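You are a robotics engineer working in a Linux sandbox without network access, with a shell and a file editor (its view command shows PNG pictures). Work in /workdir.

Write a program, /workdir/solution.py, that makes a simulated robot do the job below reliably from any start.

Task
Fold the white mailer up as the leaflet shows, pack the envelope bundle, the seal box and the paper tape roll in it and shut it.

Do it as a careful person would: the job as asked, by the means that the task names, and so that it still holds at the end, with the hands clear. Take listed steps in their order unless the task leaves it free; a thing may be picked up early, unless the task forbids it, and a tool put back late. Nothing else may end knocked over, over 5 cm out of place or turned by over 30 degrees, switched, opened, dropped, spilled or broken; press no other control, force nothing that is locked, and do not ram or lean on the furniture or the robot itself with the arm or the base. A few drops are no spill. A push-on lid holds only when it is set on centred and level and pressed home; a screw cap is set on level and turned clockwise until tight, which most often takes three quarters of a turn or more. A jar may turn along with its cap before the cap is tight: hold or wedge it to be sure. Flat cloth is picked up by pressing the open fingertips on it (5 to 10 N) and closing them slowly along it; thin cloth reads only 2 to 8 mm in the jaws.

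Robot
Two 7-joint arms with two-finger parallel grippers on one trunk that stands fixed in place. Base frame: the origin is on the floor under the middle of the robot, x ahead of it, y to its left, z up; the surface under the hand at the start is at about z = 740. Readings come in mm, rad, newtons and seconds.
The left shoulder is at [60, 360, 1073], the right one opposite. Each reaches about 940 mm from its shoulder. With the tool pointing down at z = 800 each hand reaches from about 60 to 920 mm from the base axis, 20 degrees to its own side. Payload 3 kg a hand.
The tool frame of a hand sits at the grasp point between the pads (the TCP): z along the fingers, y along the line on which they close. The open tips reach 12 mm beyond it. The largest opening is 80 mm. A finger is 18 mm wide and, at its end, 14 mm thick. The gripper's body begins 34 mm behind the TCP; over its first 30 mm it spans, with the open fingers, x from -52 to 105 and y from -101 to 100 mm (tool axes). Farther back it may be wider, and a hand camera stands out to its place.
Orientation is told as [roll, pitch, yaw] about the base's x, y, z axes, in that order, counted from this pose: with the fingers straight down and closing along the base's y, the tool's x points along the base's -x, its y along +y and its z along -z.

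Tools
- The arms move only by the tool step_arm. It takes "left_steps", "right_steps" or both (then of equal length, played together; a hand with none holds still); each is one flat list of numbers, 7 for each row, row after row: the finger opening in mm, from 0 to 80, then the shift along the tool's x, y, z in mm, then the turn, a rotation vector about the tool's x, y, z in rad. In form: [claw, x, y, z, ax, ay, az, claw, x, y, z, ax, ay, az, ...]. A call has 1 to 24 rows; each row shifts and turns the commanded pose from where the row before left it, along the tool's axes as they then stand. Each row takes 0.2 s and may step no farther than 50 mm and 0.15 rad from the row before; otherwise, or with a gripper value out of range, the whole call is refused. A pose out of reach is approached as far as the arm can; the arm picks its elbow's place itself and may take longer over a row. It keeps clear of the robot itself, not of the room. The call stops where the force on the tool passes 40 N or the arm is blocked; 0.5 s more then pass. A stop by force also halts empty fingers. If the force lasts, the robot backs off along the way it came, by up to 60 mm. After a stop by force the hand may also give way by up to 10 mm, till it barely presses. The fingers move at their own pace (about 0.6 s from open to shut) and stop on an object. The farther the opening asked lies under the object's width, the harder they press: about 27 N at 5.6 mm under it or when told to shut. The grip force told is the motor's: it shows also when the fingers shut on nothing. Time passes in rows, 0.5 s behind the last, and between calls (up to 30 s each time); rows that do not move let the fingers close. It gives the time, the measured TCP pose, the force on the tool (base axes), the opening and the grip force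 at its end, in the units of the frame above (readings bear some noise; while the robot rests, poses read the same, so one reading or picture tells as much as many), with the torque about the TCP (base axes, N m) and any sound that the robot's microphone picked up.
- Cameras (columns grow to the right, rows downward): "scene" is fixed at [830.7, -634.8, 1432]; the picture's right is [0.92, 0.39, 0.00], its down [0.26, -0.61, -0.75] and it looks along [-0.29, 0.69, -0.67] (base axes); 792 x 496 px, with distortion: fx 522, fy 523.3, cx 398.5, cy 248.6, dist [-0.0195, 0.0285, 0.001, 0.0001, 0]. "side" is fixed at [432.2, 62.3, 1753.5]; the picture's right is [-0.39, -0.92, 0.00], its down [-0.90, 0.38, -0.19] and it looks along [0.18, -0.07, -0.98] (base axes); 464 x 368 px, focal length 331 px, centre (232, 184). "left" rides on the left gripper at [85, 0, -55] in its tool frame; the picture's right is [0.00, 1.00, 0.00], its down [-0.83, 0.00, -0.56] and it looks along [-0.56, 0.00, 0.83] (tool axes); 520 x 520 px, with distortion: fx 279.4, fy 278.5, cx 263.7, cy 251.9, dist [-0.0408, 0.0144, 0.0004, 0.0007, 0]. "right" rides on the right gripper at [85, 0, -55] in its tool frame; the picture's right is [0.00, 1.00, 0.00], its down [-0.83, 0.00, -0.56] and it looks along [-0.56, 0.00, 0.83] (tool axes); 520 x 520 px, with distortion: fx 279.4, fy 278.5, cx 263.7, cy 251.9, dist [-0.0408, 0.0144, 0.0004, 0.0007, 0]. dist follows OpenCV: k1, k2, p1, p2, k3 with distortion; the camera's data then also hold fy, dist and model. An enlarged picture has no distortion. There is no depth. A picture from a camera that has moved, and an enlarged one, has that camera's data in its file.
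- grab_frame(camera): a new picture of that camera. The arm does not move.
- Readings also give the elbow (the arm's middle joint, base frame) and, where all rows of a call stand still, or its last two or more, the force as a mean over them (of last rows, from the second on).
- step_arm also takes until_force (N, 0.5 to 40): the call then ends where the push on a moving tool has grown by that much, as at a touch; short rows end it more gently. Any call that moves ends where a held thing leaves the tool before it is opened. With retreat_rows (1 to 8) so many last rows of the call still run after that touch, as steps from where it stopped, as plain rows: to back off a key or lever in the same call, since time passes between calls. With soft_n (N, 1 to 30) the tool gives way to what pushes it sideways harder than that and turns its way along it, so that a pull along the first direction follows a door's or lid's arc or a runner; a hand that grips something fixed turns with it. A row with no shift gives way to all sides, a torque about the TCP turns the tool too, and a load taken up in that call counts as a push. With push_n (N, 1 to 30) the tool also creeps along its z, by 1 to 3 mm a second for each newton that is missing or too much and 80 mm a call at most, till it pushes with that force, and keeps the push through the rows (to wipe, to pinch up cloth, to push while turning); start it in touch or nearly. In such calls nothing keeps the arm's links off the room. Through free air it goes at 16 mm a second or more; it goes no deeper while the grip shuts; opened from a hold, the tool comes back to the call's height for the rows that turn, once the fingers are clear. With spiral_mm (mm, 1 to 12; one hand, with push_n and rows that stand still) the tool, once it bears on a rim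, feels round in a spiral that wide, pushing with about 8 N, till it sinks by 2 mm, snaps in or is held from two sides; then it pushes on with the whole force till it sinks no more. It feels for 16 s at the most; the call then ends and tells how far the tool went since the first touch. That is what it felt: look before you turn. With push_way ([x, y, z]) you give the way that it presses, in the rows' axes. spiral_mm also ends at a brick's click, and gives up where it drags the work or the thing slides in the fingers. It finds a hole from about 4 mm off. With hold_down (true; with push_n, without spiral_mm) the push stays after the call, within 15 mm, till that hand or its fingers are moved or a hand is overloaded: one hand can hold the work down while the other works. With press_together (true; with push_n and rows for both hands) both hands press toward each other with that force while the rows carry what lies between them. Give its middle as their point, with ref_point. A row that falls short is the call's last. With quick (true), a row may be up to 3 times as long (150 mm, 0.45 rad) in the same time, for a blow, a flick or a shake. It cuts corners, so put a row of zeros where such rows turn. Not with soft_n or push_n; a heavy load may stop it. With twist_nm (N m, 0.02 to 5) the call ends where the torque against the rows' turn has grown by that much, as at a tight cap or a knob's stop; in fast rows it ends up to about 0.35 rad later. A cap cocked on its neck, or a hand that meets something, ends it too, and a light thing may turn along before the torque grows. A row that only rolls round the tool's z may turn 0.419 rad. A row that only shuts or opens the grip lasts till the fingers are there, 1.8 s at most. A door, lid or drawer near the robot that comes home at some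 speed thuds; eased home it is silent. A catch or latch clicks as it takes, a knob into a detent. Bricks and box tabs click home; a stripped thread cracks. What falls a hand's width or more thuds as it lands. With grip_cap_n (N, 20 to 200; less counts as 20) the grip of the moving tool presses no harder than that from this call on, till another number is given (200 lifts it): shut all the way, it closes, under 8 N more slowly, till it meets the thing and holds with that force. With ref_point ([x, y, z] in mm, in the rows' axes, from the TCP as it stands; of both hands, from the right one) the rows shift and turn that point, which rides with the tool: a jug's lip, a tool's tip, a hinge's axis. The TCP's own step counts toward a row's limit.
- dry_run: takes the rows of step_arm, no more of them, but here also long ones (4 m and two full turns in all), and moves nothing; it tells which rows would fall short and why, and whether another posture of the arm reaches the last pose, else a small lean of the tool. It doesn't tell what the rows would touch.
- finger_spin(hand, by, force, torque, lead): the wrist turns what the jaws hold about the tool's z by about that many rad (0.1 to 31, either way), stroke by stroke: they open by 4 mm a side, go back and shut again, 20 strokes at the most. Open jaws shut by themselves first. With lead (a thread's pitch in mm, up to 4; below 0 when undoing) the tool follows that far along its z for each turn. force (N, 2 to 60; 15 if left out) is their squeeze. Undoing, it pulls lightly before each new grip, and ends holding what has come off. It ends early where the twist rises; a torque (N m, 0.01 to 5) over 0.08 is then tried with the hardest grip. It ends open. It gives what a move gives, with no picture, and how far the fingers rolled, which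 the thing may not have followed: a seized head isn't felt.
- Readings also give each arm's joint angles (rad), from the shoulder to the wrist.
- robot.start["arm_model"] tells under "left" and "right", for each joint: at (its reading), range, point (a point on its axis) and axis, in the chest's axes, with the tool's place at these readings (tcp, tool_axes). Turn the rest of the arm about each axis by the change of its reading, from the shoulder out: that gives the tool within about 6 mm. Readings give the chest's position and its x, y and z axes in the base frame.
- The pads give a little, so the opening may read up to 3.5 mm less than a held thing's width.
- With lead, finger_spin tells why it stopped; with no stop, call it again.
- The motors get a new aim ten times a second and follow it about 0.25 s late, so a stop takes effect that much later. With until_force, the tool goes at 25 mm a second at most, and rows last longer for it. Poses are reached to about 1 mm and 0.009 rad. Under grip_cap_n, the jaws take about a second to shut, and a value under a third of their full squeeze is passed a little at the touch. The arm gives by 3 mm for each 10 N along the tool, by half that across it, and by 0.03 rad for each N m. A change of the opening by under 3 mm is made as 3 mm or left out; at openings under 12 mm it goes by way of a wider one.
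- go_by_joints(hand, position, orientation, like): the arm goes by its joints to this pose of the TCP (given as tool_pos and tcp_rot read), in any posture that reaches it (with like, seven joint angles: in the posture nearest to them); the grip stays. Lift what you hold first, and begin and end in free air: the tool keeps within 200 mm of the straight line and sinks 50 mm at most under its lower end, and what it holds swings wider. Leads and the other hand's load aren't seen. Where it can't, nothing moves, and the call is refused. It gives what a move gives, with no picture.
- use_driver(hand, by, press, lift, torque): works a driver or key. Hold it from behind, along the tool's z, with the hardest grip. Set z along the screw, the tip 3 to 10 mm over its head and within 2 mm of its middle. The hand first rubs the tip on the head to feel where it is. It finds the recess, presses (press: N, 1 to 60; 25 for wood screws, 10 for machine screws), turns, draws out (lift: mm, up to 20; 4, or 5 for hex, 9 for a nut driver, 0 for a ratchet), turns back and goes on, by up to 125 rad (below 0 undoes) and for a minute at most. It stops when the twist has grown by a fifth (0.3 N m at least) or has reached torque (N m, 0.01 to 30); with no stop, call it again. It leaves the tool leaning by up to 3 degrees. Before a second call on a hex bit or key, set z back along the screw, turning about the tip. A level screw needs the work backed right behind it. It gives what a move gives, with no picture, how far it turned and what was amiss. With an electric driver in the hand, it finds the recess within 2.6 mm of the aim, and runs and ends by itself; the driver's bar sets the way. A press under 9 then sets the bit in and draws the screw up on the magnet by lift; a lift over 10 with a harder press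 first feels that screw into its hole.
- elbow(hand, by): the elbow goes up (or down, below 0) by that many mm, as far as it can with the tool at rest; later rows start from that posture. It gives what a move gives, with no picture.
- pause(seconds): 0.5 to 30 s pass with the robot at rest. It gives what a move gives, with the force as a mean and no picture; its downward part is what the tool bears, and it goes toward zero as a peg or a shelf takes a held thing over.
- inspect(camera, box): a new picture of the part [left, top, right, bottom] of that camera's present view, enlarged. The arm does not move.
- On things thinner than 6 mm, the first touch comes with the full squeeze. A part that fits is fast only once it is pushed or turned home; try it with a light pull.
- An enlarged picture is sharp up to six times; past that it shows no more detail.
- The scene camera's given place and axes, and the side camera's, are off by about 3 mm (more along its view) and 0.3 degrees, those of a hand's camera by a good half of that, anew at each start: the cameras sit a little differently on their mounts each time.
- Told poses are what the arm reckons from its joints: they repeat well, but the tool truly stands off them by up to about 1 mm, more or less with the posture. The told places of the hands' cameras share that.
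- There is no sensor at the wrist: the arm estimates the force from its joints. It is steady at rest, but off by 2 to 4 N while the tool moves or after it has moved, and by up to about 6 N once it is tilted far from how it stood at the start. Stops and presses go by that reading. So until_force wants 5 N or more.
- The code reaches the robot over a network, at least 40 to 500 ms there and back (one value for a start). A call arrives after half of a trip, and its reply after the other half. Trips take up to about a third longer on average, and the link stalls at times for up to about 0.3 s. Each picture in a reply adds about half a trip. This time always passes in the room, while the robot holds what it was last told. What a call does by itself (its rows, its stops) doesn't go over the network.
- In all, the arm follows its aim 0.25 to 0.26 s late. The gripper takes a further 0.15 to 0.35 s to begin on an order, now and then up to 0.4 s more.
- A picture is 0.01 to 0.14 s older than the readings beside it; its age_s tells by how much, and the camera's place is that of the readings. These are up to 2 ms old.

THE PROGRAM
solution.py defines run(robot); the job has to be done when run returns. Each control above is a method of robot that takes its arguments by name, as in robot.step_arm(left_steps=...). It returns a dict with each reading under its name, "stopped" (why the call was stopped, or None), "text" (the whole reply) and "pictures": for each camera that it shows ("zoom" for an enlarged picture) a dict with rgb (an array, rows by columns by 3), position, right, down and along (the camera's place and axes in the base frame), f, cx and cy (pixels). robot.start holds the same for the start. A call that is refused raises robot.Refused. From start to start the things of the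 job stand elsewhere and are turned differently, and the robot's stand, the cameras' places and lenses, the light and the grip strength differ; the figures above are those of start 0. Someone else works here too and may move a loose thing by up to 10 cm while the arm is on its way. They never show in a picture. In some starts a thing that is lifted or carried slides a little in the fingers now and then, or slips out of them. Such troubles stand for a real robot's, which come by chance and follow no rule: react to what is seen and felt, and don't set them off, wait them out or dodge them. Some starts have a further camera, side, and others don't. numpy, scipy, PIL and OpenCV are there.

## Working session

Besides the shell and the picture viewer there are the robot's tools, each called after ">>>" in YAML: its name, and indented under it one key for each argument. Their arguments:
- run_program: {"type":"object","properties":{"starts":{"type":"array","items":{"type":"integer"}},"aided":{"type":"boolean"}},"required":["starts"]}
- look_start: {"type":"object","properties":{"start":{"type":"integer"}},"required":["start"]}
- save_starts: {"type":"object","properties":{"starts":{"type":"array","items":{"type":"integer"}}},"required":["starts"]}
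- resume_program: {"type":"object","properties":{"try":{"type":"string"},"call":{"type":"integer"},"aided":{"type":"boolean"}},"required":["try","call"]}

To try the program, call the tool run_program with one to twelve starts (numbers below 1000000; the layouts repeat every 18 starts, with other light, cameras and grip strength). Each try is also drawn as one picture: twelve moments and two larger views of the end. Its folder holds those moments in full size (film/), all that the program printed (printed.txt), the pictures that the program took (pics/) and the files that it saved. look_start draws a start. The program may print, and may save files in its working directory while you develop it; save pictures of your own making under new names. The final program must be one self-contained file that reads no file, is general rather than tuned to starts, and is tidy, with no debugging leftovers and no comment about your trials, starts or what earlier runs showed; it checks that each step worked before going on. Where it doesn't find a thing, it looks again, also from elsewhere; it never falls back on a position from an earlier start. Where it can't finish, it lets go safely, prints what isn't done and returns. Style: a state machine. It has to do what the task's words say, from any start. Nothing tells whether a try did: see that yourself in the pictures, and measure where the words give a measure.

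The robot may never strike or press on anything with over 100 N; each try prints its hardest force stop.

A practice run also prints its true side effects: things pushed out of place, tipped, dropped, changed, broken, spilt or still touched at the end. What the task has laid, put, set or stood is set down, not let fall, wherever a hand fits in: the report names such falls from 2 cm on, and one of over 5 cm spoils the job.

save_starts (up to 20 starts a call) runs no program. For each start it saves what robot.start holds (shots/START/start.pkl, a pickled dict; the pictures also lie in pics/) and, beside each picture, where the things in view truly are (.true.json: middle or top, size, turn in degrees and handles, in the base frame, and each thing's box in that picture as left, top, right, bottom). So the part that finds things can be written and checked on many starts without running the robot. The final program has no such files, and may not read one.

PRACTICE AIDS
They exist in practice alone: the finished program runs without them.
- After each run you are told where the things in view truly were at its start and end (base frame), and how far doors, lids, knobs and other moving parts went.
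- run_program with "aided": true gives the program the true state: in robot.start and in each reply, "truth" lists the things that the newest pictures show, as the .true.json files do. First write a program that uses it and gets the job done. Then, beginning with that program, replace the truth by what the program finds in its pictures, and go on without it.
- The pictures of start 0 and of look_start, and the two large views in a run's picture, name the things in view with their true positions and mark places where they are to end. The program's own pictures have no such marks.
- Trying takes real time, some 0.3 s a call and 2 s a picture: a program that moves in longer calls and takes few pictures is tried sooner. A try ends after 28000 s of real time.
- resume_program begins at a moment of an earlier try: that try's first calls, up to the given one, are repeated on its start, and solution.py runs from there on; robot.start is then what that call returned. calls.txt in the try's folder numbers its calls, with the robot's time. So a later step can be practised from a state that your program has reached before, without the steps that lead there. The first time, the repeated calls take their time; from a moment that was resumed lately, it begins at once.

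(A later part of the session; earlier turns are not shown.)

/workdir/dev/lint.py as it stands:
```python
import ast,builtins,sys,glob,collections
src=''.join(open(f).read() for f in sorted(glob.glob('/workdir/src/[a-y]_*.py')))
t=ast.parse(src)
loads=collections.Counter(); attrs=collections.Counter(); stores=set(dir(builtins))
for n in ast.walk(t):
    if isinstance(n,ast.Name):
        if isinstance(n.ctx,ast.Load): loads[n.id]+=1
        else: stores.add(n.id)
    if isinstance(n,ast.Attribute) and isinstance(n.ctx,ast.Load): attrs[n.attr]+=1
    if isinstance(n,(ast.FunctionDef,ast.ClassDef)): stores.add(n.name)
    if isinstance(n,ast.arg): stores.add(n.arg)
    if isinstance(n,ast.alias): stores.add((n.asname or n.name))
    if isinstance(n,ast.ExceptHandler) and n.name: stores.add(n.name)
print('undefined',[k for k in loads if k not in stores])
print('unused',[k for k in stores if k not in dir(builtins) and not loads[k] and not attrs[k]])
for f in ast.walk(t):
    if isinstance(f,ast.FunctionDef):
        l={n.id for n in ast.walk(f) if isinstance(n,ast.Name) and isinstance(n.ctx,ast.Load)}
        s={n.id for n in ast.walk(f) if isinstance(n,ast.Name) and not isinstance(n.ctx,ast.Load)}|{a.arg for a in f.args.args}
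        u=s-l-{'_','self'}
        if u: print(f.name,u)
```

```bash
cd /workdir; cat src/f_job.py
```

```text
# ---------------------------------------------------------------- the job

MIDDLE = vec(600, -50, TABLE)       # of the part of the table that the hands reach
OTHER = {'left': 'right', 'right': 'left'}
LOOKS = {1: (52, 38, 340), 2: (70, 36, 420)}        # with so many hands: heading outward, slant and distance
LOW_LOOK = (85, 52, 350)            # shows whether the lid lies flush
STEPS = {'survey': 'finding the blank and the three things', 'park': 'making room',
         'align': 'laying the blank straight', 'calibrate': 'measuring the blank',
         'start_lid': 'lifting the lid', 'start_front': 'lifting the front wall', 'raise_back': 'raising the back wall',
         'raise_front': 'raising the front wall', 'turn': 'turning the mailer', 'ears': 'folding the ears in',
         'start_side': 'lifting the sides', 'roll_side': 'locking the sides', 'right_lid': 'setting the lid upright',
         'pack': 'packing the three things', 'wings': 'folding the wings', 'tuck': 'folding the tuck',
         'shut': 'shutting the lid'}


class GiveUp(Exception):
    """A step has failed too often."""


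class Job:
    """The state machine. Each state is a method: it checks on the last measurement whether its step is done,
    and names the next state if so; else it acts, and comes up again after a new look."""

    def __init__(self, robot):
        self.arms = Arms(robot)
        self.eyes = Eyes(self.arms)
        self.folder = Folder(self.arms, self.confirm)
        self.packer = Packer(self.arms, self.eyes)
        self.mailer = self.table = self.plan = None
        self.places, self.packed = {}, []
        self.views = []             # those in which the mailer was last measured
        self.side = 1               # the side being worked: its hand works, the other one holds
        self.locked = set()
        self.level = 0.0            # of the table beside the side being worked
        self.started = False        # whether that side has just been lifted a little
        self.held = None            # the hand that pinches the front wall, and its grip
        self.pressing = None        # the hand that presses on a rim
        self.carried = None         # the hand that carries a thing, and its grasp
        self.before = None          # after an action, till the next look: the earlier angles of the folds it worked
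        self.calibrated = False
        self.tries = Counter()

    def run(self, state='survey'):
        try:
            while state != 'done':
                try:
                    if self.before is not None:
                        self.look()
                    state = getattr(self, state)()
                except Trouble as trouble:
                    print(f'While {STEPS[state]}: {trouble}.')
                    self.attempt('getting over a trouble', 14)
                    self.back_off()
                    if state in ('survey', 'align'):
                        state, self.before = 'survey', None
            print('The mailer is folded, packed and shut.')
        except GiveUp as reason:
            self.back_off()
            print(f'Given up on {reason}. Not done:', ', '.join(list(STEPS.values())[list(STEPS).index(state):]) + '.')

    def attempt(self, what, limit=6):
        self.tries[what] += 1
        if self.tries[what] > limit:
            raise GiveUp(what)

    def firmer(self, what):
        """By how many mm a fingertip presses deeper on a flap's edge after it has slipped off before."""
        return min(self.tries[what] - 1, 3)

    def expect(self, folds):
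        """Note what the coming action should do to the mailer; the next look measures it."""
        box, self.mailer = self.mailer, self.mailer.folded(folds)
        swaying = ['back wall', 'lid'] if box.folds['back wall'] > 45 and not self.locked else []
        self.before = {name: box.folds[name] for name in swaying + list(folds)}
        return box

    def begin(self, what, folds, leaning=None):
        """Count the try and get the arms ready; the hand that will lean far to its side keeps its elbow up."""
        self.attempt(what)
        for hand in self.free_hands():
            self.arms.set_elbow(hand, 0 if hand == leaning else ELBOW_OUT)
        return self.expect(folds)

    def free_hands(self):
        busy = [self.pressing] + [hold[0] for hold in (self.held, self.carried) if hold]
        return [hand for hand in HANDS if hand not in busy]

    @property
    def worker(self):
        return SIDES[self.side]

    @property
    def holder(self):
        return SIDES[-self.side]

    def panel(self, name):
        return f'{SIDES[self.side]} {name}'

    def fold(self, name):
        return self.mailer.folds[self.panel(name)]

    # Looking.

    def look(self):
        """Measure the mailer with the hands that are free; if it is not where it was, search for it."""
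        hands = self.free_hands()
        points, earlier = (np.vstack(mailer.outlines()) for mailer in (self.mailer, self.mailer.folded(self.before)))
        moved = np.linalg.norm(points - earlier, axis=1) > 1
        parts = np.vstack([points, earlier[moved]]), points[moved]
        middle = np.mean([(part.min(0) + part.max(0)) / 2 for part in parts if len(part)], 0)
        look = LOW_LOOK if self.mailer.folds['lid'] > 60 else LOOKS[len(hands)]
        finds = []
        for turn, radius, sweep in ((0, 160, 60), (20, 220, 180), (-20, 220, 180)):
            self.arms.travel({hand: Eyes.viewpoint(hand, middle, *np.add(look, (turn, 0, 0))) for hand in hands})
            for hand in hands:
                self.arms.set_elbow(hand, ELBOW_OUT)
            finds.append(self.measure(hands, self.mailer))
            if finds[-1][0] < SURE:
                wide = [self.eyes.snap(hand) for hand in hands]
                finds.append(self.measure(hands, locate(wide, self.mailer, radius, range(-sweep, sweep, 4))))
            share, found, self.views = max(finds, key=lambda find: find[0])
            if share > SURE:
                break
        if share < LIKELY:
            raise Trouble('the mailer is not to be seen')
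        self.mailer = self.mailer.at(found).folded({name: found.folds[name] for name in self.before})
        self.before = None

    def measure(self, hands, guess):
        """The share of the mailer's edges that show near `guess`, the mailer as measured, and the enlarged views."""
        points = np.vstack(guess.outlines() + guess.folded(self.before).outlines())
        views = [self.eyes.snap(hand, points) for hand in hands]
        found = track(views, guess, self.table.bare, self.before)
        return support(views, found, self.table.bare)[1], found, views

    def confirm(self, box, hands):
        """From close by: is the mailer still where the hands are about to take it?"""
        views = [self.eyes.snap(hand) for hand in hands]
        if support(views, box, self.table.bare, 4)[1] < STILL_THERE:
            self.mailer, self.before = box, {}
            raise Trouble('the mailer has been moved')

    def overviews(self):
        """Pictures of the whole table, each time from a slightly different place."""
        self.attempt('searching the table', 16)
        x, y = ((440, 225), (500, 300), (400, 170))[(self.tries['searching the table'] - 1) % 3]
        self.arms.travel({hand: Pose(vec(x, way * y - 35, TABLE + 380), attitude(180), 80)
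                          for hand, way in OUTWARD.items()}, 300)
        return [self.eyes.snap(hand) for hand in HANDS]

    def search(self, thing):
        """Find a thing that is not where it was."""
        near = self.places[thing].origin
        hand = self.hand_for(near)
        self.arms.travel({hand: Eyes.viewpoint(hand, near, 30, 18, 340)})
        place = spot_thing([self.eyes.snap(hand)], thing, near, 200)
        for _ in range(3):
            place = place or spot_thing(self.overviews(), thing, MIDDLE, 480)
        if place is None:
            raise Trouble(f'the {thing.name} is not to be seen')
        return place

    def inside(self, thing, height):
        """Does the thing lie in the mailer?"""
        box, hand = self.mailer, self.hand_for(self.mailer.origin)
        self.stand_aside([OTHER[hand]])
        self.arms.travel({hand: Eyes.viewpoint(hand, box.origin, 20, 8, 340)})
        return lies_in(self.eyes.snap(hand, patch(box, -90, 90, -60, 60)), thing, box, height)

    # Holding and letting go.

    def astray(self):
        return not self.mailer.near(self.plan.upright, 25, 10)

    def pinch(self, grip):
        """Have the holder pinch the front wall; returns whether it did so already."""
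        if self.held == (self.holder, grip) and self.arms.measured(self.holder).opening > 1:
            return True
        if self.held or self.pressing:
            self.let_go()
        else:
            box = self.begin(f'holding the front wall {grip[0]} mm from its middle', {})
            self.folder.pinch_front(box, self.holder, grip)
            self.held = self.holder, grip
        return False

    def carry(self, folds):
        """Bring the pinched mailer to where the work is done."""
        self.attempt(STEPS['turn'], 8)
        box = self.expect({})
        self.mailer = box.at(self.plan.upright).folded(folds)
        self.folder.carry(box, self.plan.upright, *self.held)

    def hold(self, grip):
        """Have the mailer pinched where the work is done; returns whether it was so already."""
        if not self.pinch(grip):
            return False
        if self.astray():
            self.carry({})
            return False
        return True

    def let_go(self):
        if self.held:
            (hand, grip), self.held = self.held, None
            self.expect({})
            self.stand_aside([OTHER[hand]])
            self.folder.let_go_front(hand, grip)
        if self.pressing:
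            hand, self.pressing = self.pressing, None
            self.stand_aside([OTHER[hand]])
            self.arms.lift_off(hand)

    def stand_aside(self, hands):
        y = self.mailer.origin[1] if self.mailer else MIDDLE[1]
        self.arms.travel({hand: Pose(vec(450, y + way * 330, TABLE + 290), attitude(180 - way * 30), 80)
                          for hand, way in OUTWARD.items() if hand in hands})

    def back_off(self):
        """After a trouble: set down what is carried, open the hands and take them clear, the upper one first."""
        arms, carried = self.arms, self.carried
        self.held = self.pressing = self.carried = None
        if self.table and self.before is None:
            self.before = {}
        for hand in sorted(HANDS, key=lambda hand: -arms.measured(hand).p[2]):
            arms.sync(hand)
            try:
                if carried and carried[0] == hand and abs(arms.measured(hand).opening - carried[1].width) < 6:
                    self.packer.lower(hand)
                pose = arms.aim[hand].opened(min(80, arms.measured(hand).opening + 25))
                if pose.p[2] < TABLE + 240:
                    arms.move(hand, pose, pose, pose.shifted(EZ * 10 - pose.R[:, 2] * 50), step=10)
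                self.stand_aside([hand])
            except Trouble as trouble:
                print(f'While backing off: {trouble}.')

    def hand_for(self, point):
        middle = self.mailer.origin[1] if self.locked else self.plan.upright.origin[1]
        return 'left' if point[1] > middle else 'right'

    def take(self, thing):
        """Pick a thing up, aiming at it anew from close above."""
        others = [footprint(other, place) for other, place in self.places.items() if other not in (thing, *self.packed)]
        for _ in range(6):
            hand = self.hand_for(self.places[thing].origin)
            self.stand_aside([OTHER[hand]])
            u, v, _ = self.mailer.local(self.places[thing].origin)
            if self.locked and HALF_LENGTH < abs(u) < 190 and abs(v) < 70:
                self.packer.drag(hand, thing, self.places[thing], self.mailer, np.sign(u))
                self.places[thing] = self.search(thing)
                continue
            aimed = self.table.grasp(thing, self.places[thing], hand, others, self.mailer)
            self.packer.hover(hand, aimed)
            seen = spot_thing([self.eyes.snap(hand)], thing, aimed.frame.origin, 30)
            self.places[thing] = seen or self.search(thing)
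            grasp = self.table.grasp(thing, self.places[thing], hand, others, self.mailer)
            if seen and grasp.frame.near(aimed.frame, 12, 35):
                self.carried = hand, grasp
                self.packer.pick(hand, grasp)
                return hand, grasp
        raise Trouble(f'the {thing.name} does not stay in place')

    # The states.

    def survey(self):
        self.attempt(STEPS['survey'], 10)
        anywhere = np.ones(MAP_POINTS.shape[:2], bool)
        views = self.overviews()
        blank = fit(views, locate(views, Mailer(*MIDDLE[:2], 0), 260, range(0, 360, 5)), anywhere, {}, (10, 5, 3))
        x, y, _ = blank.place(PIVOT)
        self.arms.travel({hand: Pose(vec(x, y + way * 160, TABLE + 310), attitude(180 - way * 90, -15), 80)
                          for hand, way in OUTWARD.items()}, 300)
        views += [self.eyes.snap(hand) for hand in HANDS]
        blank = self.eyes.calibrate(views, blank, anywhere)
        if min(support(pair, blank, anywhere)[1] for pair in (views[:2], views[2:])) < LIKELY:
            raise Trouble('the blank is not to be seen')
        places = {thing: spot_thing(views[2:], thing, MIDDLE, 480) or spot_thing(views[:2], thing, MIDDLE, 480)
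                  for thing in THINGS}
        for thing, place in places.items():
            if place is None:
                raise Trouble(f'the {thing.name} is not to be seen')
        self.mailer, self.places, self.table = blank, places, Table(views, blank, places)
        self.plan, self.calibrated = self.table.plan(blank, places), False
        self.side = 1 if self.plan.flat.yaw else -1
        return 'park' if self.plan.parking else 'align'

    def park(self):
        self.attempt(STEPS['park'], 7)
        thing, spot = next(iter(self.plan.parking.items()))
        hand, grasp = self.take(thing)
        self.packer.put_down(hand, grasp, Frame(*spot.origin[:2], -90 - OUTWARD[hand] * 30))
        self.carried = None
        return 'survey'

    def align(self):
        x, y, _ = np.abs(self.mailer.origin - self.plan.flat.origin)
        if x < 10 and y < 20 and abs(wrap(self.mailer.yaw - self.plan.flat.yaw)) < 4:
            return 'start_lid' if self.calibrated else 'calibrate'
        blank = self.begin(STEPS['align'], {})
        self.mailer = blank.at(self.plan.flat)
        self.folder.slide(blank, self.plan.flat, self.plan.corners)
        return 'align'

    def calibrate(self):
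        """See the flat blank from the postures of the later looks, and from close by."""
        blank, views = self.begin(STEPS['calibrate'], {}), []
        for hand in HANDS:
            self.stand_aside([OTHER[hand]])
            for look in (*LOOKS.values(), (100, 20, 190), (0, 20, 190)):
                self.arms.travel({hand: Eyes.viewpoint(hand, blank.place(PIVOT), *look)}, 120)
                views.append(self.eyes.snap(hand, np.vstack(blank.outlines())))
        blank = self.eyes.calibrate(views, blank, self.table.bare)
        if min(support([view], blank, self.table.bare)[1] for view in views) < LIKELY:
            self.eyes.errors = {hand: np.zeros(6) for hand in HANDS}
            raise Trouble('the pictures of the blank do not agree')
        self.mailer, self.before, self.calibrated = blank, None, True
        return 'align'

    def start_lid(self):
        if self.mailer.height('tuck') > 5:
            return 'start_front'
        box = self.begin(STEPS['start_lid'], {'back wall': 0, 'lid': 4})
        self.folder.start_lid(box, self.holder, self.worker, self.firmer(STEPS['start_lid']))
        return 'start_lid'

    def start_front(self):
        if self.mailer.height('front wall') > 9:
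            return 'raise_back'
        box = self.begin(STEPS['start_front'], {'front wall': 17})
        self.folder.start_front(box, self.worker, self.holder, self.side, self.firmer(STEPS['start_front']))
        return 'start_front'

    def raise_back(self):
        if self.mailer.folds['back wall'] > 82:
            return 'raise_front'
        box = self.begin(STEPS['raise_back'], {'back wall': 91, 'lid': 9, 'right back ear': -19, 'left back ear': -19})
        self.folder.raise_back(box, self.holder, self.worker, self.side)
        return 'raise_back'

    def raise_front(self):
        if self.mailer.folds['front wall'] > 75:
            return 'turn'
        box = self.begin(STEPS['raise_front'], {'front wall': 86, 'right front ear': -8, 'left front ear': -8})
        self.folder.raise_front(box, self.worker, self.holder, self.side)
        return 'raise_front'

    def turn(self):
        if not self.astray():
            return 'ears'
        self.pinch(end_grip(-self.side))
        if self.held:
            self.carry({'back wall': 84, 'front wall': 89})
        return 'turn'

    def ears(self):
        for name, way, rest in (('front ear', FRONT_EAR_WAY, 92), ('back ear', BACK_EAR_WAY, 85)):
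            if self.fold(name) < 72:
                if self.hold(end_grip(-self.side)):
                    box = self.begin('folding the ' + self.panel(name), {self.panel(name): rest})
                    self.folder.fold_ear(box, self.worker, self.side, way)
                return 'ears'
        return 'start_side'

    def start_side(self):
        if self.mailer.height(self.panel('inner wall')) > (3.5 if self.started else 12):
            return 'roll_side'
        if self.hold(end_grip(-self.side)):
            what = 'lifting the ' + self.panel('side')
            box = self.begin(what, {self.panel('outer wall'): 0.5, self.panel('rim'): 7})
            self.level = self.folder.start_side(box, self.worker, self.side, self.firmer(what))
            self.started = True
        return 'start_side'

    def roll_side(self):
        if self.side in self.locked:
            self.side = -self.side
            return 'right_lid' if len(self.locked) < 2 else 'pack'
        if not self.hold(end_grip(-self.side)):
            return 'roll_side'
        chain = [self.panel(name) for name in ('outer wall', 'rim', 'inner wall')]
        box = self.begin('locking the ' + self.panel('side'), dict.fromkeys(chain, 90))
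        self.before |= dict.fromkeys(chain, 0)
        self.started, clicks = False, self.arms.clicks
        if box.folds[chain[0]] > 35:
            self.folder.catch_side(box, self.worker, self.side)
        else:
            self.folder.roll_side(box, self.worker, self.side, self.level)
        if not self.folder.lock_side(box, self.worker, self.side, clicks):
            return 'start_side'
        self.locked.add(self.side)
        squared = ['back wall', 'front wall', self.panel('back ear'), self.panel('front ear')]
        self.mailer = self.mailer.folded(dict.fromkeys(squared, 89))
        self.before = {'lid': box.folds['lid']}
        return 'roll_side'

    def right_lid(self):
        if self.mailer.folds['lid'] < 5 or self.tries[STEPS['right_lid']] > 1:
            return 'ears'
        if self.hold(end_grip(-self.side)):
            self.folder.right_lid(self.begin(STEPS['right_lid'], {'lid': 2}), self.worker, self.side)
        return 'right_lid'

    def pack(self):
        if len(self.packed) == len(THINGS):
            self.expect({})
            return 'wings'
        if self.held:
            self.let_go()
            return 'pack'
        thing, height = THINGS[len(self.packed)], CARD + sum(thing.height for thing in self.packed)
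        what = 'packing the ' + thing.name
        if self.tries[what] and self.inside(thing, height):
            self.packed.append(thing)
            return 'pack'
        self.begin(what, {})
        hand, grasp = self.take(thing)
        side = -OUTWARD[hand]
        self.packer.bring(hand, self.mailer, side)
        self.places[thing] = Frame(*self.arms.aim[hand].p[:2], self.mailer.yaw)
        self.look()
        self.stand_aside([OTHER[hand]])
        if self.packer.sits_well(hand, grasp) or self.tries[what] > 3:
            self.packer.lay(hand, grasp, self.mailer, side, thing.seat, height)
        else:
            print(f'The {thing.name} has slid in the fingers and is taken anew.')
            self.packer.set_aside(hand, grasp, self.mailer, side)
        self.carried = None
        return 'pack'

    def wings(self):
        if self.fold('wing') > 80:
            self.side = -self.side
            if self.fold('wing') <= 80:
                return 'wings'
            self.side = 1 if self.mailer.origin[1] < 0 else -1
            return 'tuck'
        if self.hold(middle_grip(-self.side)):
            box = self.begin('folding the ' + self.panel('wing'), {self.panel('wing'): 97}, self.worker)
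            self.folder.fold_wing(box, self.worker, self.side)
        return 'wings'

    def press_rim(self):
        """Have the holder press on its rim; returns whether it did so already."""
        if self.pressing:
            return True
        if self.astray() and self.mailer.folds['lid'] < 20:
            self.hold(middle_grip(-self.side))
        elif self.held:
            self.let_go()
        else:
            self.folder.hold_rim(self.begin('holding the rim', {}, self.holder), self.holder, -self.side)
            self.pressing = self.holder
        return False

    def tuck(self):
        if self.mailer.folds['tuck'] > 45:
            return 'shut'
        if self.press_rim():
            box = self.begin(STEPS['tuck'], {'lid': -11, 'tuck': 60})
            self.folder.bend_tuck(box, self.worker, self.side, box.folds['lid'])
        return 'tuck'

    def shut(self):
        if self.mailer.folds['lid'] > 60 and not self.pressing:
            self.stand_aside(HANDS)
            if self.mailer.folds['lid'] > 72 and lies_flush(self.views, self.mailer, self.table.bare):
                return 'done'
        if self.press_rim():
            box = self.begin(STEPS['shut'], {'lid': 90, 'tuck': 90})
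            if box.folds['lid'] > 66:
                self.folder.press_lid_home(box, self.worker, self.side)
            else:
                self.folder.shut_lid(box, self.worker, self.side, box.folds['lid'], box.folds['tuck'])
            self.let_go()
        return 'shut'


def run(robot):
    Job(robot).run()
```

```bash
cd /workdir; cp -r src dev/src_061; cat src/[a-y]_*.py > solution.py; python3 dev/lint.py; python3 -c "import ast;ast.parse(open('solution.py').read())"; wc -l solution.py; grep -n "truth\|open(\|imwrite\|pickle" solution.py; cat src/c_eyes.py src/e_plan.py
```

```text
undefined []
unused ['survey', 'pack', '_', 'align', 'ears', 'wings', 'park']
1954 solution.py


# ---------------------------------------------------------------- seeing

CAMERA = vec(85, 0, -55)                                    # the hand camera's place and axes in the tool frame
CAMERA_AXES = np.array([[0, 1, 0], [-cos(34), 0, -sin(34)], [-sin(34), 0, cos(34)]]).T
CELL = 2.0                                                  # the map of the table: its cell size and corner
MAP_CORNER = vec(200, -720)
MAP_POINTS = np.stack([*np.meshgrid(np.arange(200, 1000, CELL), np.arange(-720, 600, CELL), indexing='ij'),
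                       np.full((400, 660), TABLE)], -1)
SURE, LIKELY, STILL_THERE = 0.65, 0.5, 0.42                 # shares of the mailer's edges that have to be found


def dot(a, b):
    return np.sum(a * b, -1)


def ramp(value, zero, one):
    return np.clip((value - zero) / (one - zero), 0, 1)


def map_at(chart, points):
    cells = np.round((points[..., :2] - MAP_CORNER) / CELL).astype(int)
    return chart[np.clip(cells[..., 0], 0, chart.shape[0] - 1), np.clip(cells[..., 1], 0, chart.shape[1] - 1)]


def map_of(outlines):
    """The cells of the map that these outlines cover."""
    chart = np.zeros(MAP_POINTS.shape[:2], np.uint8)
    for outline in outlines:
        cv2.fillPoly(chart, [np.round((outline[:, :2] - MAP_CORNER) / CELL)[:, ::-1].astype(np.int32)], 1)
    return chart > 0


def distance_to(chart):
    return cv2.distanceTransform((~chart).astype(np.uint8), cv2.DIST_L2, 5).clip(0, 500) * CELL


def hand_boxes(opening, own):
    """Boxes round the parts of a hand (tool frame); a hand's own camera only sees its fingers and palm."""
    half = opening / 2
    boxes = [((-13, half - 3, -12), (13, half + 20, 15)), ((-13, half - 3, -38), (13, half + 30, -6))]
    boxes += [((x0, -y1, z0), (x1, -y0, z1)) for (x0, y0, z0), (x1, y1, z1) in boxes]
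    boxes += [((-24, -105, -60), (24, 105, -30))]
    if not own:
        boxes += [((-36, -105, -116), (36, 105, -50)), ((-56, -26, -90), (112, 26, -44)),
                  ((-60, -60, -330), (60, 60, -110))]
    return np.array(boxes)


class View:
    """A picture from a hand's camera, with its colours counted in multiples of the table's green."""

    def __init__(self, picture, hand, hands, green):
        self.picture, self.hand, self.hands = picture, hand, hands
        self.colours = (cv2.GaussianBlur(np.float32(picture['rgb']), (0, 0), 0.7) + 6) / np.float32(green + 6)
        self.mount(np.zeros(6))

    def mount(self, error):
        """Correct the camera's told place by its mounting error: a shift (mm) and a turn (degrees) in tool axes."""
        R = self.hands[self.hand].R
        told = np.column_stack([self.picture[name] for name in ('right', 'down', 'along')])
        self.eye, self.axes = self.picture['position'] + R @ error[:3], rot(R @ error[3:], 1) @ told

    def pixels(self, points):
        local, picture = (points - self.eye) @ self.axes, self.picture
        x, y = (local[..., i] / np.maximum(local[..., 2], 1) for i in (0, 1))
        k1, k2, p1, p2, k3 = picture.get('dist', np.zeros(5))
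        r2 = np.minimum(x * x + y * y, 4)
        gain = 1 + r2 * (k1 + r2 * (k2 + r2 * k3))
        x, y = x * gain + 2 * p1 * x * y + p2 * (r2 + 2 * x * x), y * gain + p1 * (r2 + 2 * y * y) + 2 * p2 * x * y
        return picture['cx'] + picture['f'] * x, picture['cy'] + picture.get('fy', picture['f']) * y

    def sample(self, points):
        """The colours at a two-dimensional array of points."""
        x, y = (np.float32(part - 0.5) for part in self.pixels(points))
        return cv2.remap(self.colours, x, y, cv2.INTER_LINEAR, borderMode=cv2.BORDER_REPLICATE)

    def shows(self, points):
        """Which points lie in the picture with no hand in front of them."""
        x, y = self.pixels(points)
        rows, columns = self.colours.shape[:2]
        clear = (x > 3) & (x < columns - 3) & (y > 3) & (y < rows - 3)
        for hand, pose in self.hands.items():
            start, rays = (self.eye - pose.p) @ pose.R, (points - self.eye) @ pose.R + 1e-9
            for low, high in hand_boxes(pose.opening, hand == self.hand):
                a, b = (low - start) / rays, (high - start) / rays
                enter, leave = np.minimum(a, b).max(-1), np.maximum(a, b).min(-1)
                clear &= (enter > leave) | (enter > 1) | (leave < 0)
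        return clear

    def on_plane(self, points, height=TABLE):
        """Where the rays through these points meet a level plane."""
        rays = points - self.eye
        return self.eye + rays * ((height - self.eye[2]) / np.minimum(rays[..., 2:], -1e-3))


def tint(colours):
    """Red and blue against green, as logarithms: the table has (0, 0) in any light."""
    logs = np.log(colours)
    return logs[..., 0] - logs[..., 1], logs[..., 2] - logs[..., 1]


def greenness(colours):
    return ramp(np.hypot(*tint(colours)), 0.2, 0.1) * ramp(colours[..., 1], 0.25, 0.4)


def whiteness(colours):
    red, blue = tint(colours)
    return ramp(np.hypot(red - 0.27, blue - 0.13), 0.16, 0.08) * ramp(colours[..., 1], 0.6, 0.9)


def table_green(rgb):
    red, green, blue = rgb.reshape(-1, 3).T.astype(float)
    greenish = (green > 1.17 * red) & (green > 1.02 * blue) & (green > 45)
    return np.median(rgb.reshape(-1, 3)[greenish], 0) if greenish.mean() > 0.03 else None


# Found edges of one view: the numbers of their samples, and in the camera's axes the normals of the planes of sight
# in which they lie. `lift` says which face of the card makes the edge. `hits` and `tried` count the samples found
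# and looked for, with those that fall on one spot of the picture counted once.
Edges = namedtuple('Edges', 'view samples planes lift hits tried')


def find_edges(view, mailer, bare, reach):
    """Look within `reach` of the model for its outline against the bare table and for brown cuts against white."""
    place, outward, normal = mailer.edges()
    rays = unit(place - view.eye)
    across = unit(np.cross(rays, np.cross(outward, normal)))
    flanks = place + across * vec(3, -3)[:, None, None]
    on_card = np.isfinite(mailer.first_hit(view.eye, flanks))
    shown = view.shows(flanks).all(0) & (mailer.first_hit(view.eye, place + outward * 0.7) > 0.985)
    on_table = ~on_card & map_at(bare, view.on_plane(flanks))
    cuts = np.flatnonzero(shown & ~on_table.any(0) & EDGE_CUT & (dot(outward, rays) < -0.35))
    flank, outline = np.nonzero(on_table & shown)
    samples = np.concatenate([outline, cuts])
    if not len(samples):
        return Edges(view, samples, np.zeros((0, 3)), np.zeros(0), 0, 0)
    across = across[samples] * np.concatenate([1 - 2 * flank, np.ones(len(cuts))])[:, None]
    is_outline = np.arange(len(samples)) < len(outline)
    lift = is_outline * np.sign(dot(normal[samples], across)) * CARD / 2
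    middle = place[samples] + normal[samples] * lift[:, None]

    step, wide = 0.5, 5
    offsets = np.arange(-round(reach / step) - wide - 1, round(reach / step) + wide + 2) * step
    colours = view.sample(middle[:, None] + across[:, None] * offsets[:, None])

    def beside(values, by):
        return values[:, wide + by:values.shape[1] - wide + by]

    pale, blue = colours[..., 0] - colours[..., 1], colours[..., 2]
    contrast = np.interp(beside(colours[..., 1], -wide), (0.7, 1.3), (0.07, 0.14))      # card in the shade has less
    falling = (beside(pale, -2) - beside(pale, 2)) / contrast * beside(greenness(colours), wide)
    valley = (1 - beside(blue, 0) / np.minimum(beside(blue, -wide), beside(blue, wide))) / 0.14
    strength = np.where(is_outline[:, None], falling, valley)
    best = 1 + np.argmax(strength[:, 1:-1], 1)
    before, peak, after = (strength[np.arange(len(best)), best + by] for by in (-1, 0, 1))
    found = (peak > 1) & (peak >= before) & (peak >= after)
    offset = offsets[wide + best] + step / 2 * (after - before) / np.maximum(2 * peak - before - after, 1e-6)
    sight = unit(middle + across * offset[:, None] - view.eye)
    planes = unit(across - sight * dot(across, sight)[:, None]) @ view.axes
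    spots = rays[samples] * np.linalg.norm(mailer.origin + EZ * 40 - view.eye)
    weights = 1 / np.maximum(0, 1 - cdist(spots, spots) / 6).sum(1)
    return Edges(view, samples[found], planes[found], lift[found], weights[found].sum(), weights.sum())


def edge_gaps(mailer, found):
    """How far (mm) the model's edges lie from the found ones."""
    place, _, normal = mailer.edges()
    points = [place[e.samples] + normal[e.samples] * e.lift[:, None] for e in found]
    return np.concatenate([dot((on_model - e.view.eye) @ e.view.axes, e.planes) for e, on_model in zip(found, points)])


def support(views, mailer, bare, reach=2.5):
    """How well the pictures bear the model out: a score, and the share of its edges that are found."""
    found = [find_edges(view, mailer, bare, reach) for view in views]
    hits, tried = sum(e.hits for e in found), sum(e.tried for e in found)
    return 1.5 * hits - 0.5 * tried, hits / max(tried, 1)


def fit(views, mailer, bare, slack, reaches=(6, 3, 2)):
    """Refine the mailer's place and the folds named in `slack` (name -> likely error in degrees)."""
    def model(x):
        return Mailer(*x[:3], mailer.folds | dict(zip(slack, x[3:])))

    def errors(x, found, scale):
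        gaps = edge_gaps(model(x), found)
        return np.concatenate([scale * np.sign(gaps) * np.sqrt(np.log1p((gaps / scale) ** 2)), (x - guess) / spread])

    guess = vec(*mailer.origin[:2], mailer.yaw, *[mailer.folds[name] for name in slack])
    spread, x = vec(30, 30, 15, *slack.values()), guess
    for reach in reaches:
        found = [find_edges(view, model(x), bare, reach) for view in views]
        x = least_squares(errors, x, args=(found, reach / 3), x_scale=spread, ftol=1e-4, max_nfev=12).x
    return model(x)


def best_of(views, mailers, bare):
    """The mailer that the pictures bear out best; the first one, if they show no difference."""
    return mailers[np.argmax([support(views, mailer, bare)[0] + 3 * (i == 0) for i, mailer in enumerate(mailers)])]


def track(views, mailer, bare, before):
    """Measure the mailer. It should be about as given; `before` has the earlier angles of the folds just worked."""
    slack = {name: 15 if name in before else 2
             for name, angle in mailer.folds.items() if name in before or abs(angle) > 2}
    expected, mailer = mailer.folds, fit(views, mailer, bare, slack, (10, 6, 3))
    if sum(abs(expected[name] - angle) > 30 for name, angle in before.items()) > 1:
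        partly = [mailer.folded({name: angle + (expected[name] - angle) * share for name, angle in before.items()})
                  for share in np.linspace(0, 1, 41)]
        mailer = fit(views, best_of(views, [mailer, *partly], bare), bare, slack, (6, 3))
    for name, angle in before.items():
        lever = {'back wall': 220, 'lid': 160}.get(name, 130 if 'outer' in name else 60)
        angles = np.arange(min(angle - 6, expected[name] - 15), max(angle, expected[name]) + 20, np.degrees(4 / lever))
        mailer = best_of(views, [mailer] + [mailer.folded({name: angle}) for angle in angles], bare)
    return fit(views, mailer, bare, slack, (3, 2))


def stamp(polygons, cell, half):
    image = np.zeros((2 * half + 1, 2 * half + 1), np.uint8)
    for polygon in polygons:
        cv2.fillPoly(image, [np.round((polygon[:, 1::-1] / cell + half) * 16).astype(np.int32)], 1, shift=4)
    return image


def ringed(shape, cells):
    """A pattern for matching: +1 on the shape, -1 on a ring round it."""
    wide = cv2.dilate(shape, cv2.getStructuringElement(cv2.MORPH_ELLIPSE, (2 * cells + 1, 2 * cells + 1)))
    return 2 * np.float32(shape) - wide


def level_grid(middle, cell, half):
    steps = np.arange(-half, half + 1) * cell
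    return middle + np.stack([*np.meshgrid(steps, steps, indexing='ij'), np.zeros((len(steps), len(steps)))], -1)


def locate(views, mailer, radius, turns):
    """Search within `radius` of the mailer's supposed place, at each of `turns`, for white inside its edges
    and green outside them. The pictures are laid on level planes, each for the edges of that height;
    high edges sway, and count for less."""
    cell, half, free, layer = 4.0, 80, int(radius / 4), 12.0
    place, outward, _ = (part[::2] for part in mailer.edges())
    scores = np.zeros((len(turns), 2 * free + 1, 2 * free + 1), np.float32)
    for view in views:
        outside = place + 8 * outward
        outside = outside[np.isinf(mailer.first_hit(view.eye, outside))]
        points = np.vstack([place - 6 * outward, outside]) - mailer.origin
        levels = np.round(points[:, 2] / layer) * layer
        for level in np.unique(levels):
            grid = level_grid(mailer.origin + EZ * level, cell, half + free)
            colours = view.sample(grid)
            white = np.float32((whiteness(colours) - greenness(colours)) * view.shows(grid) / (1 + (level / 70) ** 2))
            for number in np.flatnonzero(levels == level):
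                seen = white if number < len(place) else -2 * white
                for score, turn in zip(scores, turns):
                    turned = vec([cos(turn), -sin(turn)], [sin(turn), cos(turn)]) @ points[number, :2]
                    row, column = (half + 0.5 + turned / cell).astype(int)
                    score += seen[row:row + len(score), column:column + len(score)]
    turn, *shift = np.unravel_index(scores.argmax(), scores.shape)
    return mailer.at(Frame(*mailer.origin[:2] + (vec(*shift) - free) * cell, wrap(mailer.yaw + turns[turn])))


def likeness(thing, colours):
    red, blue = tint(colours)
    if thing.colour == 'red':
        return ramp(red, 0.5, 0.7) * ramp(blue, -0.3, -0.15)
    if thing.colour == 'blue':
        return ramp(blue - red, 0.2, 0.35) * ramp(red, 0.15, 0.05)
    return ramp(red - blue, 0.3, 0.38) * ramp(red, 0.75, 0.65) * ramp(colours[..., 1], 0.35, 0.5)


def find_thing(view, thing, near, radius):
    """The frame of a thing that lies on the table within `radius` of `near`, and how well it matches (to 1)."""
    cell = 1.0 if radius < 50 else 2.0
    half, free = int(76 / cell), int(radius / cell)
    middle = vec(*near[:2], TABLE + thing.height)
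    grid = level_grid(middle, cell, half + free)
    seen = np.float32(likeness(thing, view.sample(grid)) * view.shows(grid))
    yaws = np.arange(0, 180, 2 if cell == 1 else 10) if thing.colour != 'blue' else [0]
    matches = []
    for yaw in yaws:
        top, mark = (vec(*outline) @ rot(EZ, yaw)[:, :2].T for outline in (thing.outline, thing.mark))
        foot = view.on_plane(top + middle - EZ * thing.height, middle[2]) - middle
        shape = stamp([cv2.convexHull(np.float32(np.vstack([top, foot])[:, :2]))[:, 0]], cell, half)
        pattern = ringed(shape, int(6 / cell)) - 2 * stamp([mark], cell, half)
        matches.append(cv2.matchTemplate(seen, pattern, cv2.TM_CCORR) / np.sum(pattern > 0))
    matches = np.array(matches)
    weights = np.maximum(matches - matches.max() + 0.02, 0)
    turn, row, column = np.nonzero(weights)
    peak = np.unravel_index(matches.argmax(), matches.shape)
    offsets = np.column_stack([(row - peak[1]) * cell, (column - peak[2]) * cell,
                               wrap(2 * (np.take(yaws, turn) - yaws[peak[0]])) / 2])
    mean = np.average(offsets, 0, weights[turn, row, column] * (np.abs(offsets) < 15).all(1))
    x, y = middle[:2] + (vec(*peak[1:]) - free) * cell + mean[:2]
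    return Frame(x, y, yaws[peak[0]] + mean[2]), matches.max()


def spot_thing(views, thing, near, radius):
    """The best find in these views, or None."""
    finds = []
    for view in views:
        place, match = find_thing(view, thing, near, radius)
        if match > 0.2:
            finds.append(find_thing(view, thing, place.origin, 20))
    place, match = max(finds, key=lambda find: find[1], default=(None, 0))
    return place if match > 0.58 else None


def lies_in(view, thing, mailer, base):
    """Does a third of the thing's coloured top show in the open mailer, about `base` over the table?"""
    u, v = np.meshgrid(np.arange(-72, 73), np.arange(-46, 47))
    colours = view.sample(mailer.place(np.stack([u, v, np.full(u.shape, base + thing.height)], -1)))
    top, mark = (cv2.contourArea(np.float32(outline)) for outline in (thing.outline, thing.mark))
    return likeness(thing, colours).sum() > (top - mark) / 3


def has_slid(gripped, now):
    """Has the thing between the fingers moved from one picture of its hand to the other?"""
    def strip(view, extra):
        hand = view.hands[view.hand]
        x, y = np.meshgrid(np.arange(-6 - extra, 34 + extra, 0.5), np.arange(-12, 12, 0.5))
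        grey = np.log(view.sample(hand.p + np.stack([x, y, 0 * x], -1) @ hand.R.T).mean(-1))
        return cv2.Sobel(cv2.GaussianBlur(grey, (0, 0), 1.5), -1, 1, 0)

    match = cv2.matchTemplate(strip(now, 20), strip(gripped, 0), cv2.TM_CCOEFF_NORMED)
    return abs(match.argmax() / 2 - 20) > 3.5 or match.max() < 0.3


def lies_flush(views, mailer, bare):
    """Is the lid right down? If so, the table shows where the corners of a raised lid would be."""
    shut = fit(views, mailer.folded({'lid': 91, 'tuck': 88}), bare, {}, (4, 2))
    corners = shut.place([[(u, *on_tuck(lid, 0, -back)) for lid in range(74, 85, 2) for back in (3, 8, 13, 18)]
                          for u in (-70, 70)])
    green = []
    for view in views:
        free = np.isinf(shut.first_hit(view.eye, corners - 1.5 * EZ)) & map_at(bare, view.on_plane(corners))
        green += list(greenness(view.sample(corners))[free & view.shows(corners)] > 0.5)
    return len(green) >= 6 and np.mean(green) > 0.75


class Eyes:
    """Takes the hands' pictures and knows how their cameras are mounted."""

    def __init__(self, arms):
        self.arms = arms
        self.errors = {hand: np.zeros(6) for hand in HANDS}
        self.green = {hand: vec(88, 117, 98) for hand in HANDS}

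    @staticmethod
    def viewpoint(hand, target, outward, slant, distance):
        """From `distance` off and `slant` from straight above, `outward` round from the robot to this hand's side.
        The target is clear of the fingers."""
        heading = 180 - OUTWARD[hand] * outward
        R = attitude(heading, min(slant - 20, 20))
        place = target + distance * vec(sin(slant) * cos(heading), sin(slant) * sin(heading), cos(slant)) - R @ CAMERA
        away = unit(vec(*place[:2] - SHOULDERS[hand], 0))
        return Pose(place - away * overreach(hand, place + 40 * away), R, 80)

    def snap(self, hand, points=None):
        """A picture, enlarged round `points` if there are any."""
        if points is None:
            picture = self.arms.call('grab_frame', camera=hand)['pictures'][hand]
        else:
            pose, lens = self.arms.measured(hand), self.arms.robot.start['pictures'][hand]
            local = ((points - pose.p) @ pose.R - CAMERA) @ CAMERA_AXES
            pixels = local[:, :2] / np.maximum(local[:, 2:], 1) * lens['f'] + (lens['cx'], lens['cy'])
            size = vec(*lens['rgb'].shape[1::-1])
            corners = np.clip(pixels.min(0) - 30, 0, size - 90), np.clip(pixels.max(0) + 30, 90, size)
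            box = np.concatenate(corners).astype(int).tolist()
            picture = self.arms.call('inspect', camera=hand, box=box)['pictures']['zoom']
        green = table_green(picture['rgb'])
        self.green[hand] = self.green[hand] if green is None else green
        view = View(picture, hand, {name: self.arms.measured(name) for name in HANDS}, self.green[hand])
        view.mount(self.errors[hand])
        return view

    def calibrate(self, views, blank, bare):
        """Views of the flat blank from several headings show how each camera sits on its hand."""
        def gaps(x, found):
            self.errors = dict(zip(HANDS, x[3:].reshape(2, 6)))
            for view in views:
                view.mount(self.errors[view.hand])
            return np.concatenate([edge_gaps(blank.at(Frame(*x[:3])), found), x[3:] / spread])

        spread = np.tile(np.repeat([4, 0.4], 3), 2)
        x = vec(*blank.origin[:2], blank.yaw, *self.errors['left'], *self.errors['right'])
        for reach in (6, 3, 2):
            found = [find_edges(view, blank.at(Frame(*x[:3])), bare, reach) for view in views]
            x = least_squares(gaps, x, args=(found,), loss='soft_l1', f_scale=0.6, ftol=1e-5).x
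            gaps(x, found)
        return blank.at(Frame(*x[:3]))


# ---------------------------------------------------------------- room to work

HAND_BODY = (-101, 0), (-60, 0), (60, 0), (101, 0), (0, -108), (0, 35)      # seen from above, round the fingers

# The walls are raised with the blank at `flat`, its lid to one side; the rest is done at `upright`, its front wall
# toward the robot. `corners` are where the hands slide it, `parking` where to put the things that are in the way.
Plan = namedtuple('Plan', 'flat upright corners parking')


def footprint(thing, place):
    return place.place([(u, v, 0) for u, v in thing.outline])


def radius_of(thing):
    return np.linalg.norm(thing.outline, axis=1).max()


def patch(frame, u0, u1, v0, v1):
    return frame.place([(u0, v0, 0), (u1, v0, 0), (u1, v1, 0), (u0, v1, 0)])


class Table:
    """The table as the first pictures show it: where it is bare, and where something stands that has to stay."""

    def __init__(self, views, blank, places):
        green = np.any([(greenness(view.sample(MAP_POINTS)) > 0.5) & view.shows(MAP_POINTS) for view in views], 0)
        green = cv2.morphologyEx(np.uint8(green), cv2.MORPH_OPEN, np.ones((3, 3), np.uint8))
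        top = cv2.fillPoly(np.zeros_like(green), [cv2.convexHull(cv2.findNonZero(green))], 1) > 0
        loose = distance_to(map_of(blank.outlines())) < 5
        loose |= distance_to(map_of(footprint(thing, place) for thing, place in places.items())) < 12
        self.bare = cv2.morphologyEx(np.uint8(top & (green | loose)), cv2.MORPH_CLOSE, np.ones((5, 5), np.uint8)) > 0
        self.edge = np.median(MAP_POINTS[top.argmax(0), 0, 0][top.any(0)])
        self.to_fixed = distance_to(~self.bare & (MAP_POINTS[..., 0] > self.edge + 10))
        self.to_back = distance_to(~self.bare & (MAP_POINTS[..., 0] > self.edge + 380))

    def back(self, y):
        """How far out the table is bare round this y."""
        blocked = (self.to_back == 0) & (np.abs(MAP_POINTS[..., 1] - y) < 150)
        return MAP_POINTS[..., 0][blocked].min(initial=self.edge + 600)

    def plan(self, blank, places):
        options = [self.weigh(blank, places, y, yaw, far)
                   for y in range(-200, 201, 20) for yaw in (0, 180) for far in HANDS]
        return min(filter(None, options), key=lambda option: option[0])[1]

    def weigh(self, blank, places, y, yaw, far):
        """Cost and plan of working round this y, with the blank at `yaw` and the hand `far` in the far corner."""
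        lid_way, back = 1 if yaw == 0 else -1, self.back(y)
        flat = about_pivot(vec(max(self.edge + 188, min(back - 240, max(590, self.edge + 195))), y, TABLE), yaw)
        upright = Frame(max(self.edge + 90, min(545, back - 215)), y - lid_way * 20, -90)
        corners = {hand: (lid_way if hand == far else -lid_way, OUTWARD[hand] * lid_way) for hand in HANDS}
        way = slide_way(blank, flat, 30, 8)
        tips = {hand: np.array([in_corner(frame, corners[hand], 7).p for frame in way]) for hand in HANDS}
        if np.min(tips['left'][:, 1] - tips['right'][:, 1]) < 90:
            return None

        swept = map_of([outline for frame in way for outline in blank.at(frame).outlines()]
                       + [patch(flat.toward(upright, share), -218, 218, -55, 55) for share in np.linspace(0, 1, 12)])
        fingers = map_of([patch(flat, -50, 50, -150, 310), patch(upright, -262, 262, -50, 0)]
                         + [patch(Frame(*tip[:2], 0), -14, 14, -18, 18) for hand in HANDS for tip in tips[hand]])
        lying = distance_to(map_of(blank.outlines())) < 6
        cost = 0.5 * abs(y) + 0.3 * abs(wrap(yaw - blank.yaw))
        cost += 2 * np.sum((swept & (self.to_fixed < 5) | fingers & (self.to_fixed == 0)) & ~lying)
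        cost += sum(10 * overreach(hand, way).max() + 500 * (way[0, 0] < self.edge + 10) for hand, way in tips.items())
        cost += 10 * overreach(SIDES[lid_way], flat.place((lid_way * 105, -HALF_DEPTH, 0)))
        cost += 10 * overreach(SIDES[-lid_way], flat.place((0, 45, 0)))

        to_work = distance_to(swept | fingers)
        to_box = distance_to(map_of([patch(upright, -85, 85, -55, 55), patch(upright, -128, 128, 35, 55)]))
        staying = {thing: place for thing, place in places.items() if map_at(to_box, place.origin) > 125
                   and to_work[map_of([footprint(thing, place)])].min(initial=99) > 8}
        parking = {}
        for thing in places:
            if thing not in staying:
                spot, lack = self.parking_spot(thing, places, places | parking, to_work, to_box, upright.origin[1])
                parking[thing] = spot
                cost += 40 + 20 * lack
        return cost, Plan(flat, upright, corners, parking)

    def parking_spot(self, thing, places, taken, to_work, to_box, middle):
        """The nearest place out of the way, on the thing's own side, and by how many mm it lacks room."""
        points, radius, start = MAP_POINTS[::3, ::3], radius_of(thing), places[thing].origin
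        hand = 'left' if start[1] > middle else 'right'
        room = [to_work[::3, ::3] - radius - 14, to_box[::3, ::3] - 135, self.to_fixed[::3, ::3] - radius - 6,
                self.to_back[::3, ::3] - 75, points[..., 0] - self.edge - radius - 6,
                -overreach(hand, points + 30 * EX), (points[..., 1] - middle) * np.sign(start[1] - middle) - 120]
        room += [np.linalg.norm(points - place.origin, axis=-1) - radius - radius_of(other) - 32
                 for other, place in taken.items() if other != thing]
        lack = -np.minimum(np.min(room, 0), 0)
        best = np.unravel_index(np.argmin(20 * lack + 0.1 * np.linalg.norm(points - start, axis=-1)), lack.shape)
        return Frame(*points[best][:2], 0), lack[best]

    def grasp(self, thing, place, hand, others, mailer):
        """The way round to take a thing that keeps the hand off what stands tall and its fingers off `others`."""
        to_others, options = distance_to(map_of(others + mailer.outlines())), []
        standing = [outline for outline in mailer.outlines() if outline[:, 2].max() > TABLE + 30]
        to_tall = np.minimum(self.to_back, distance_to(map_of(standing)) + 5)
        for turn in range(0, 360, 30 if thing.colour == 'blue' else 90):
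            frame = Frame(*place.origin[:2], place.yaw + turn)
            width = np.ptp(frame.local(footprint(thing, place))[:, 0])
            body = frame.place([(u, v - thing.reach, 0) for u, v in HAND_BODY])
            tips = frame.place([(way * (width / 2 + out), 0, 0) for way in (-1, 1) for out in (13, 27)])
            heading = wrap(frame.yaw - 90 - (150 if hand == 'left' else 210))
            cost = abs(heading) + 200 * (abs(heading) > 85) + 5 * np.sum(np.maximum(0, 30 - map_at(to_tall, body)))
            cost += 20 * np.sum(np.maximum(0, 13 - map_at(to_others, tips))) + 1e4 * (width > 62)
            options.append((cost, Grasp(frame, width, thing.reach)))
        return min(options, key=lambda option: option[0])[1]
```

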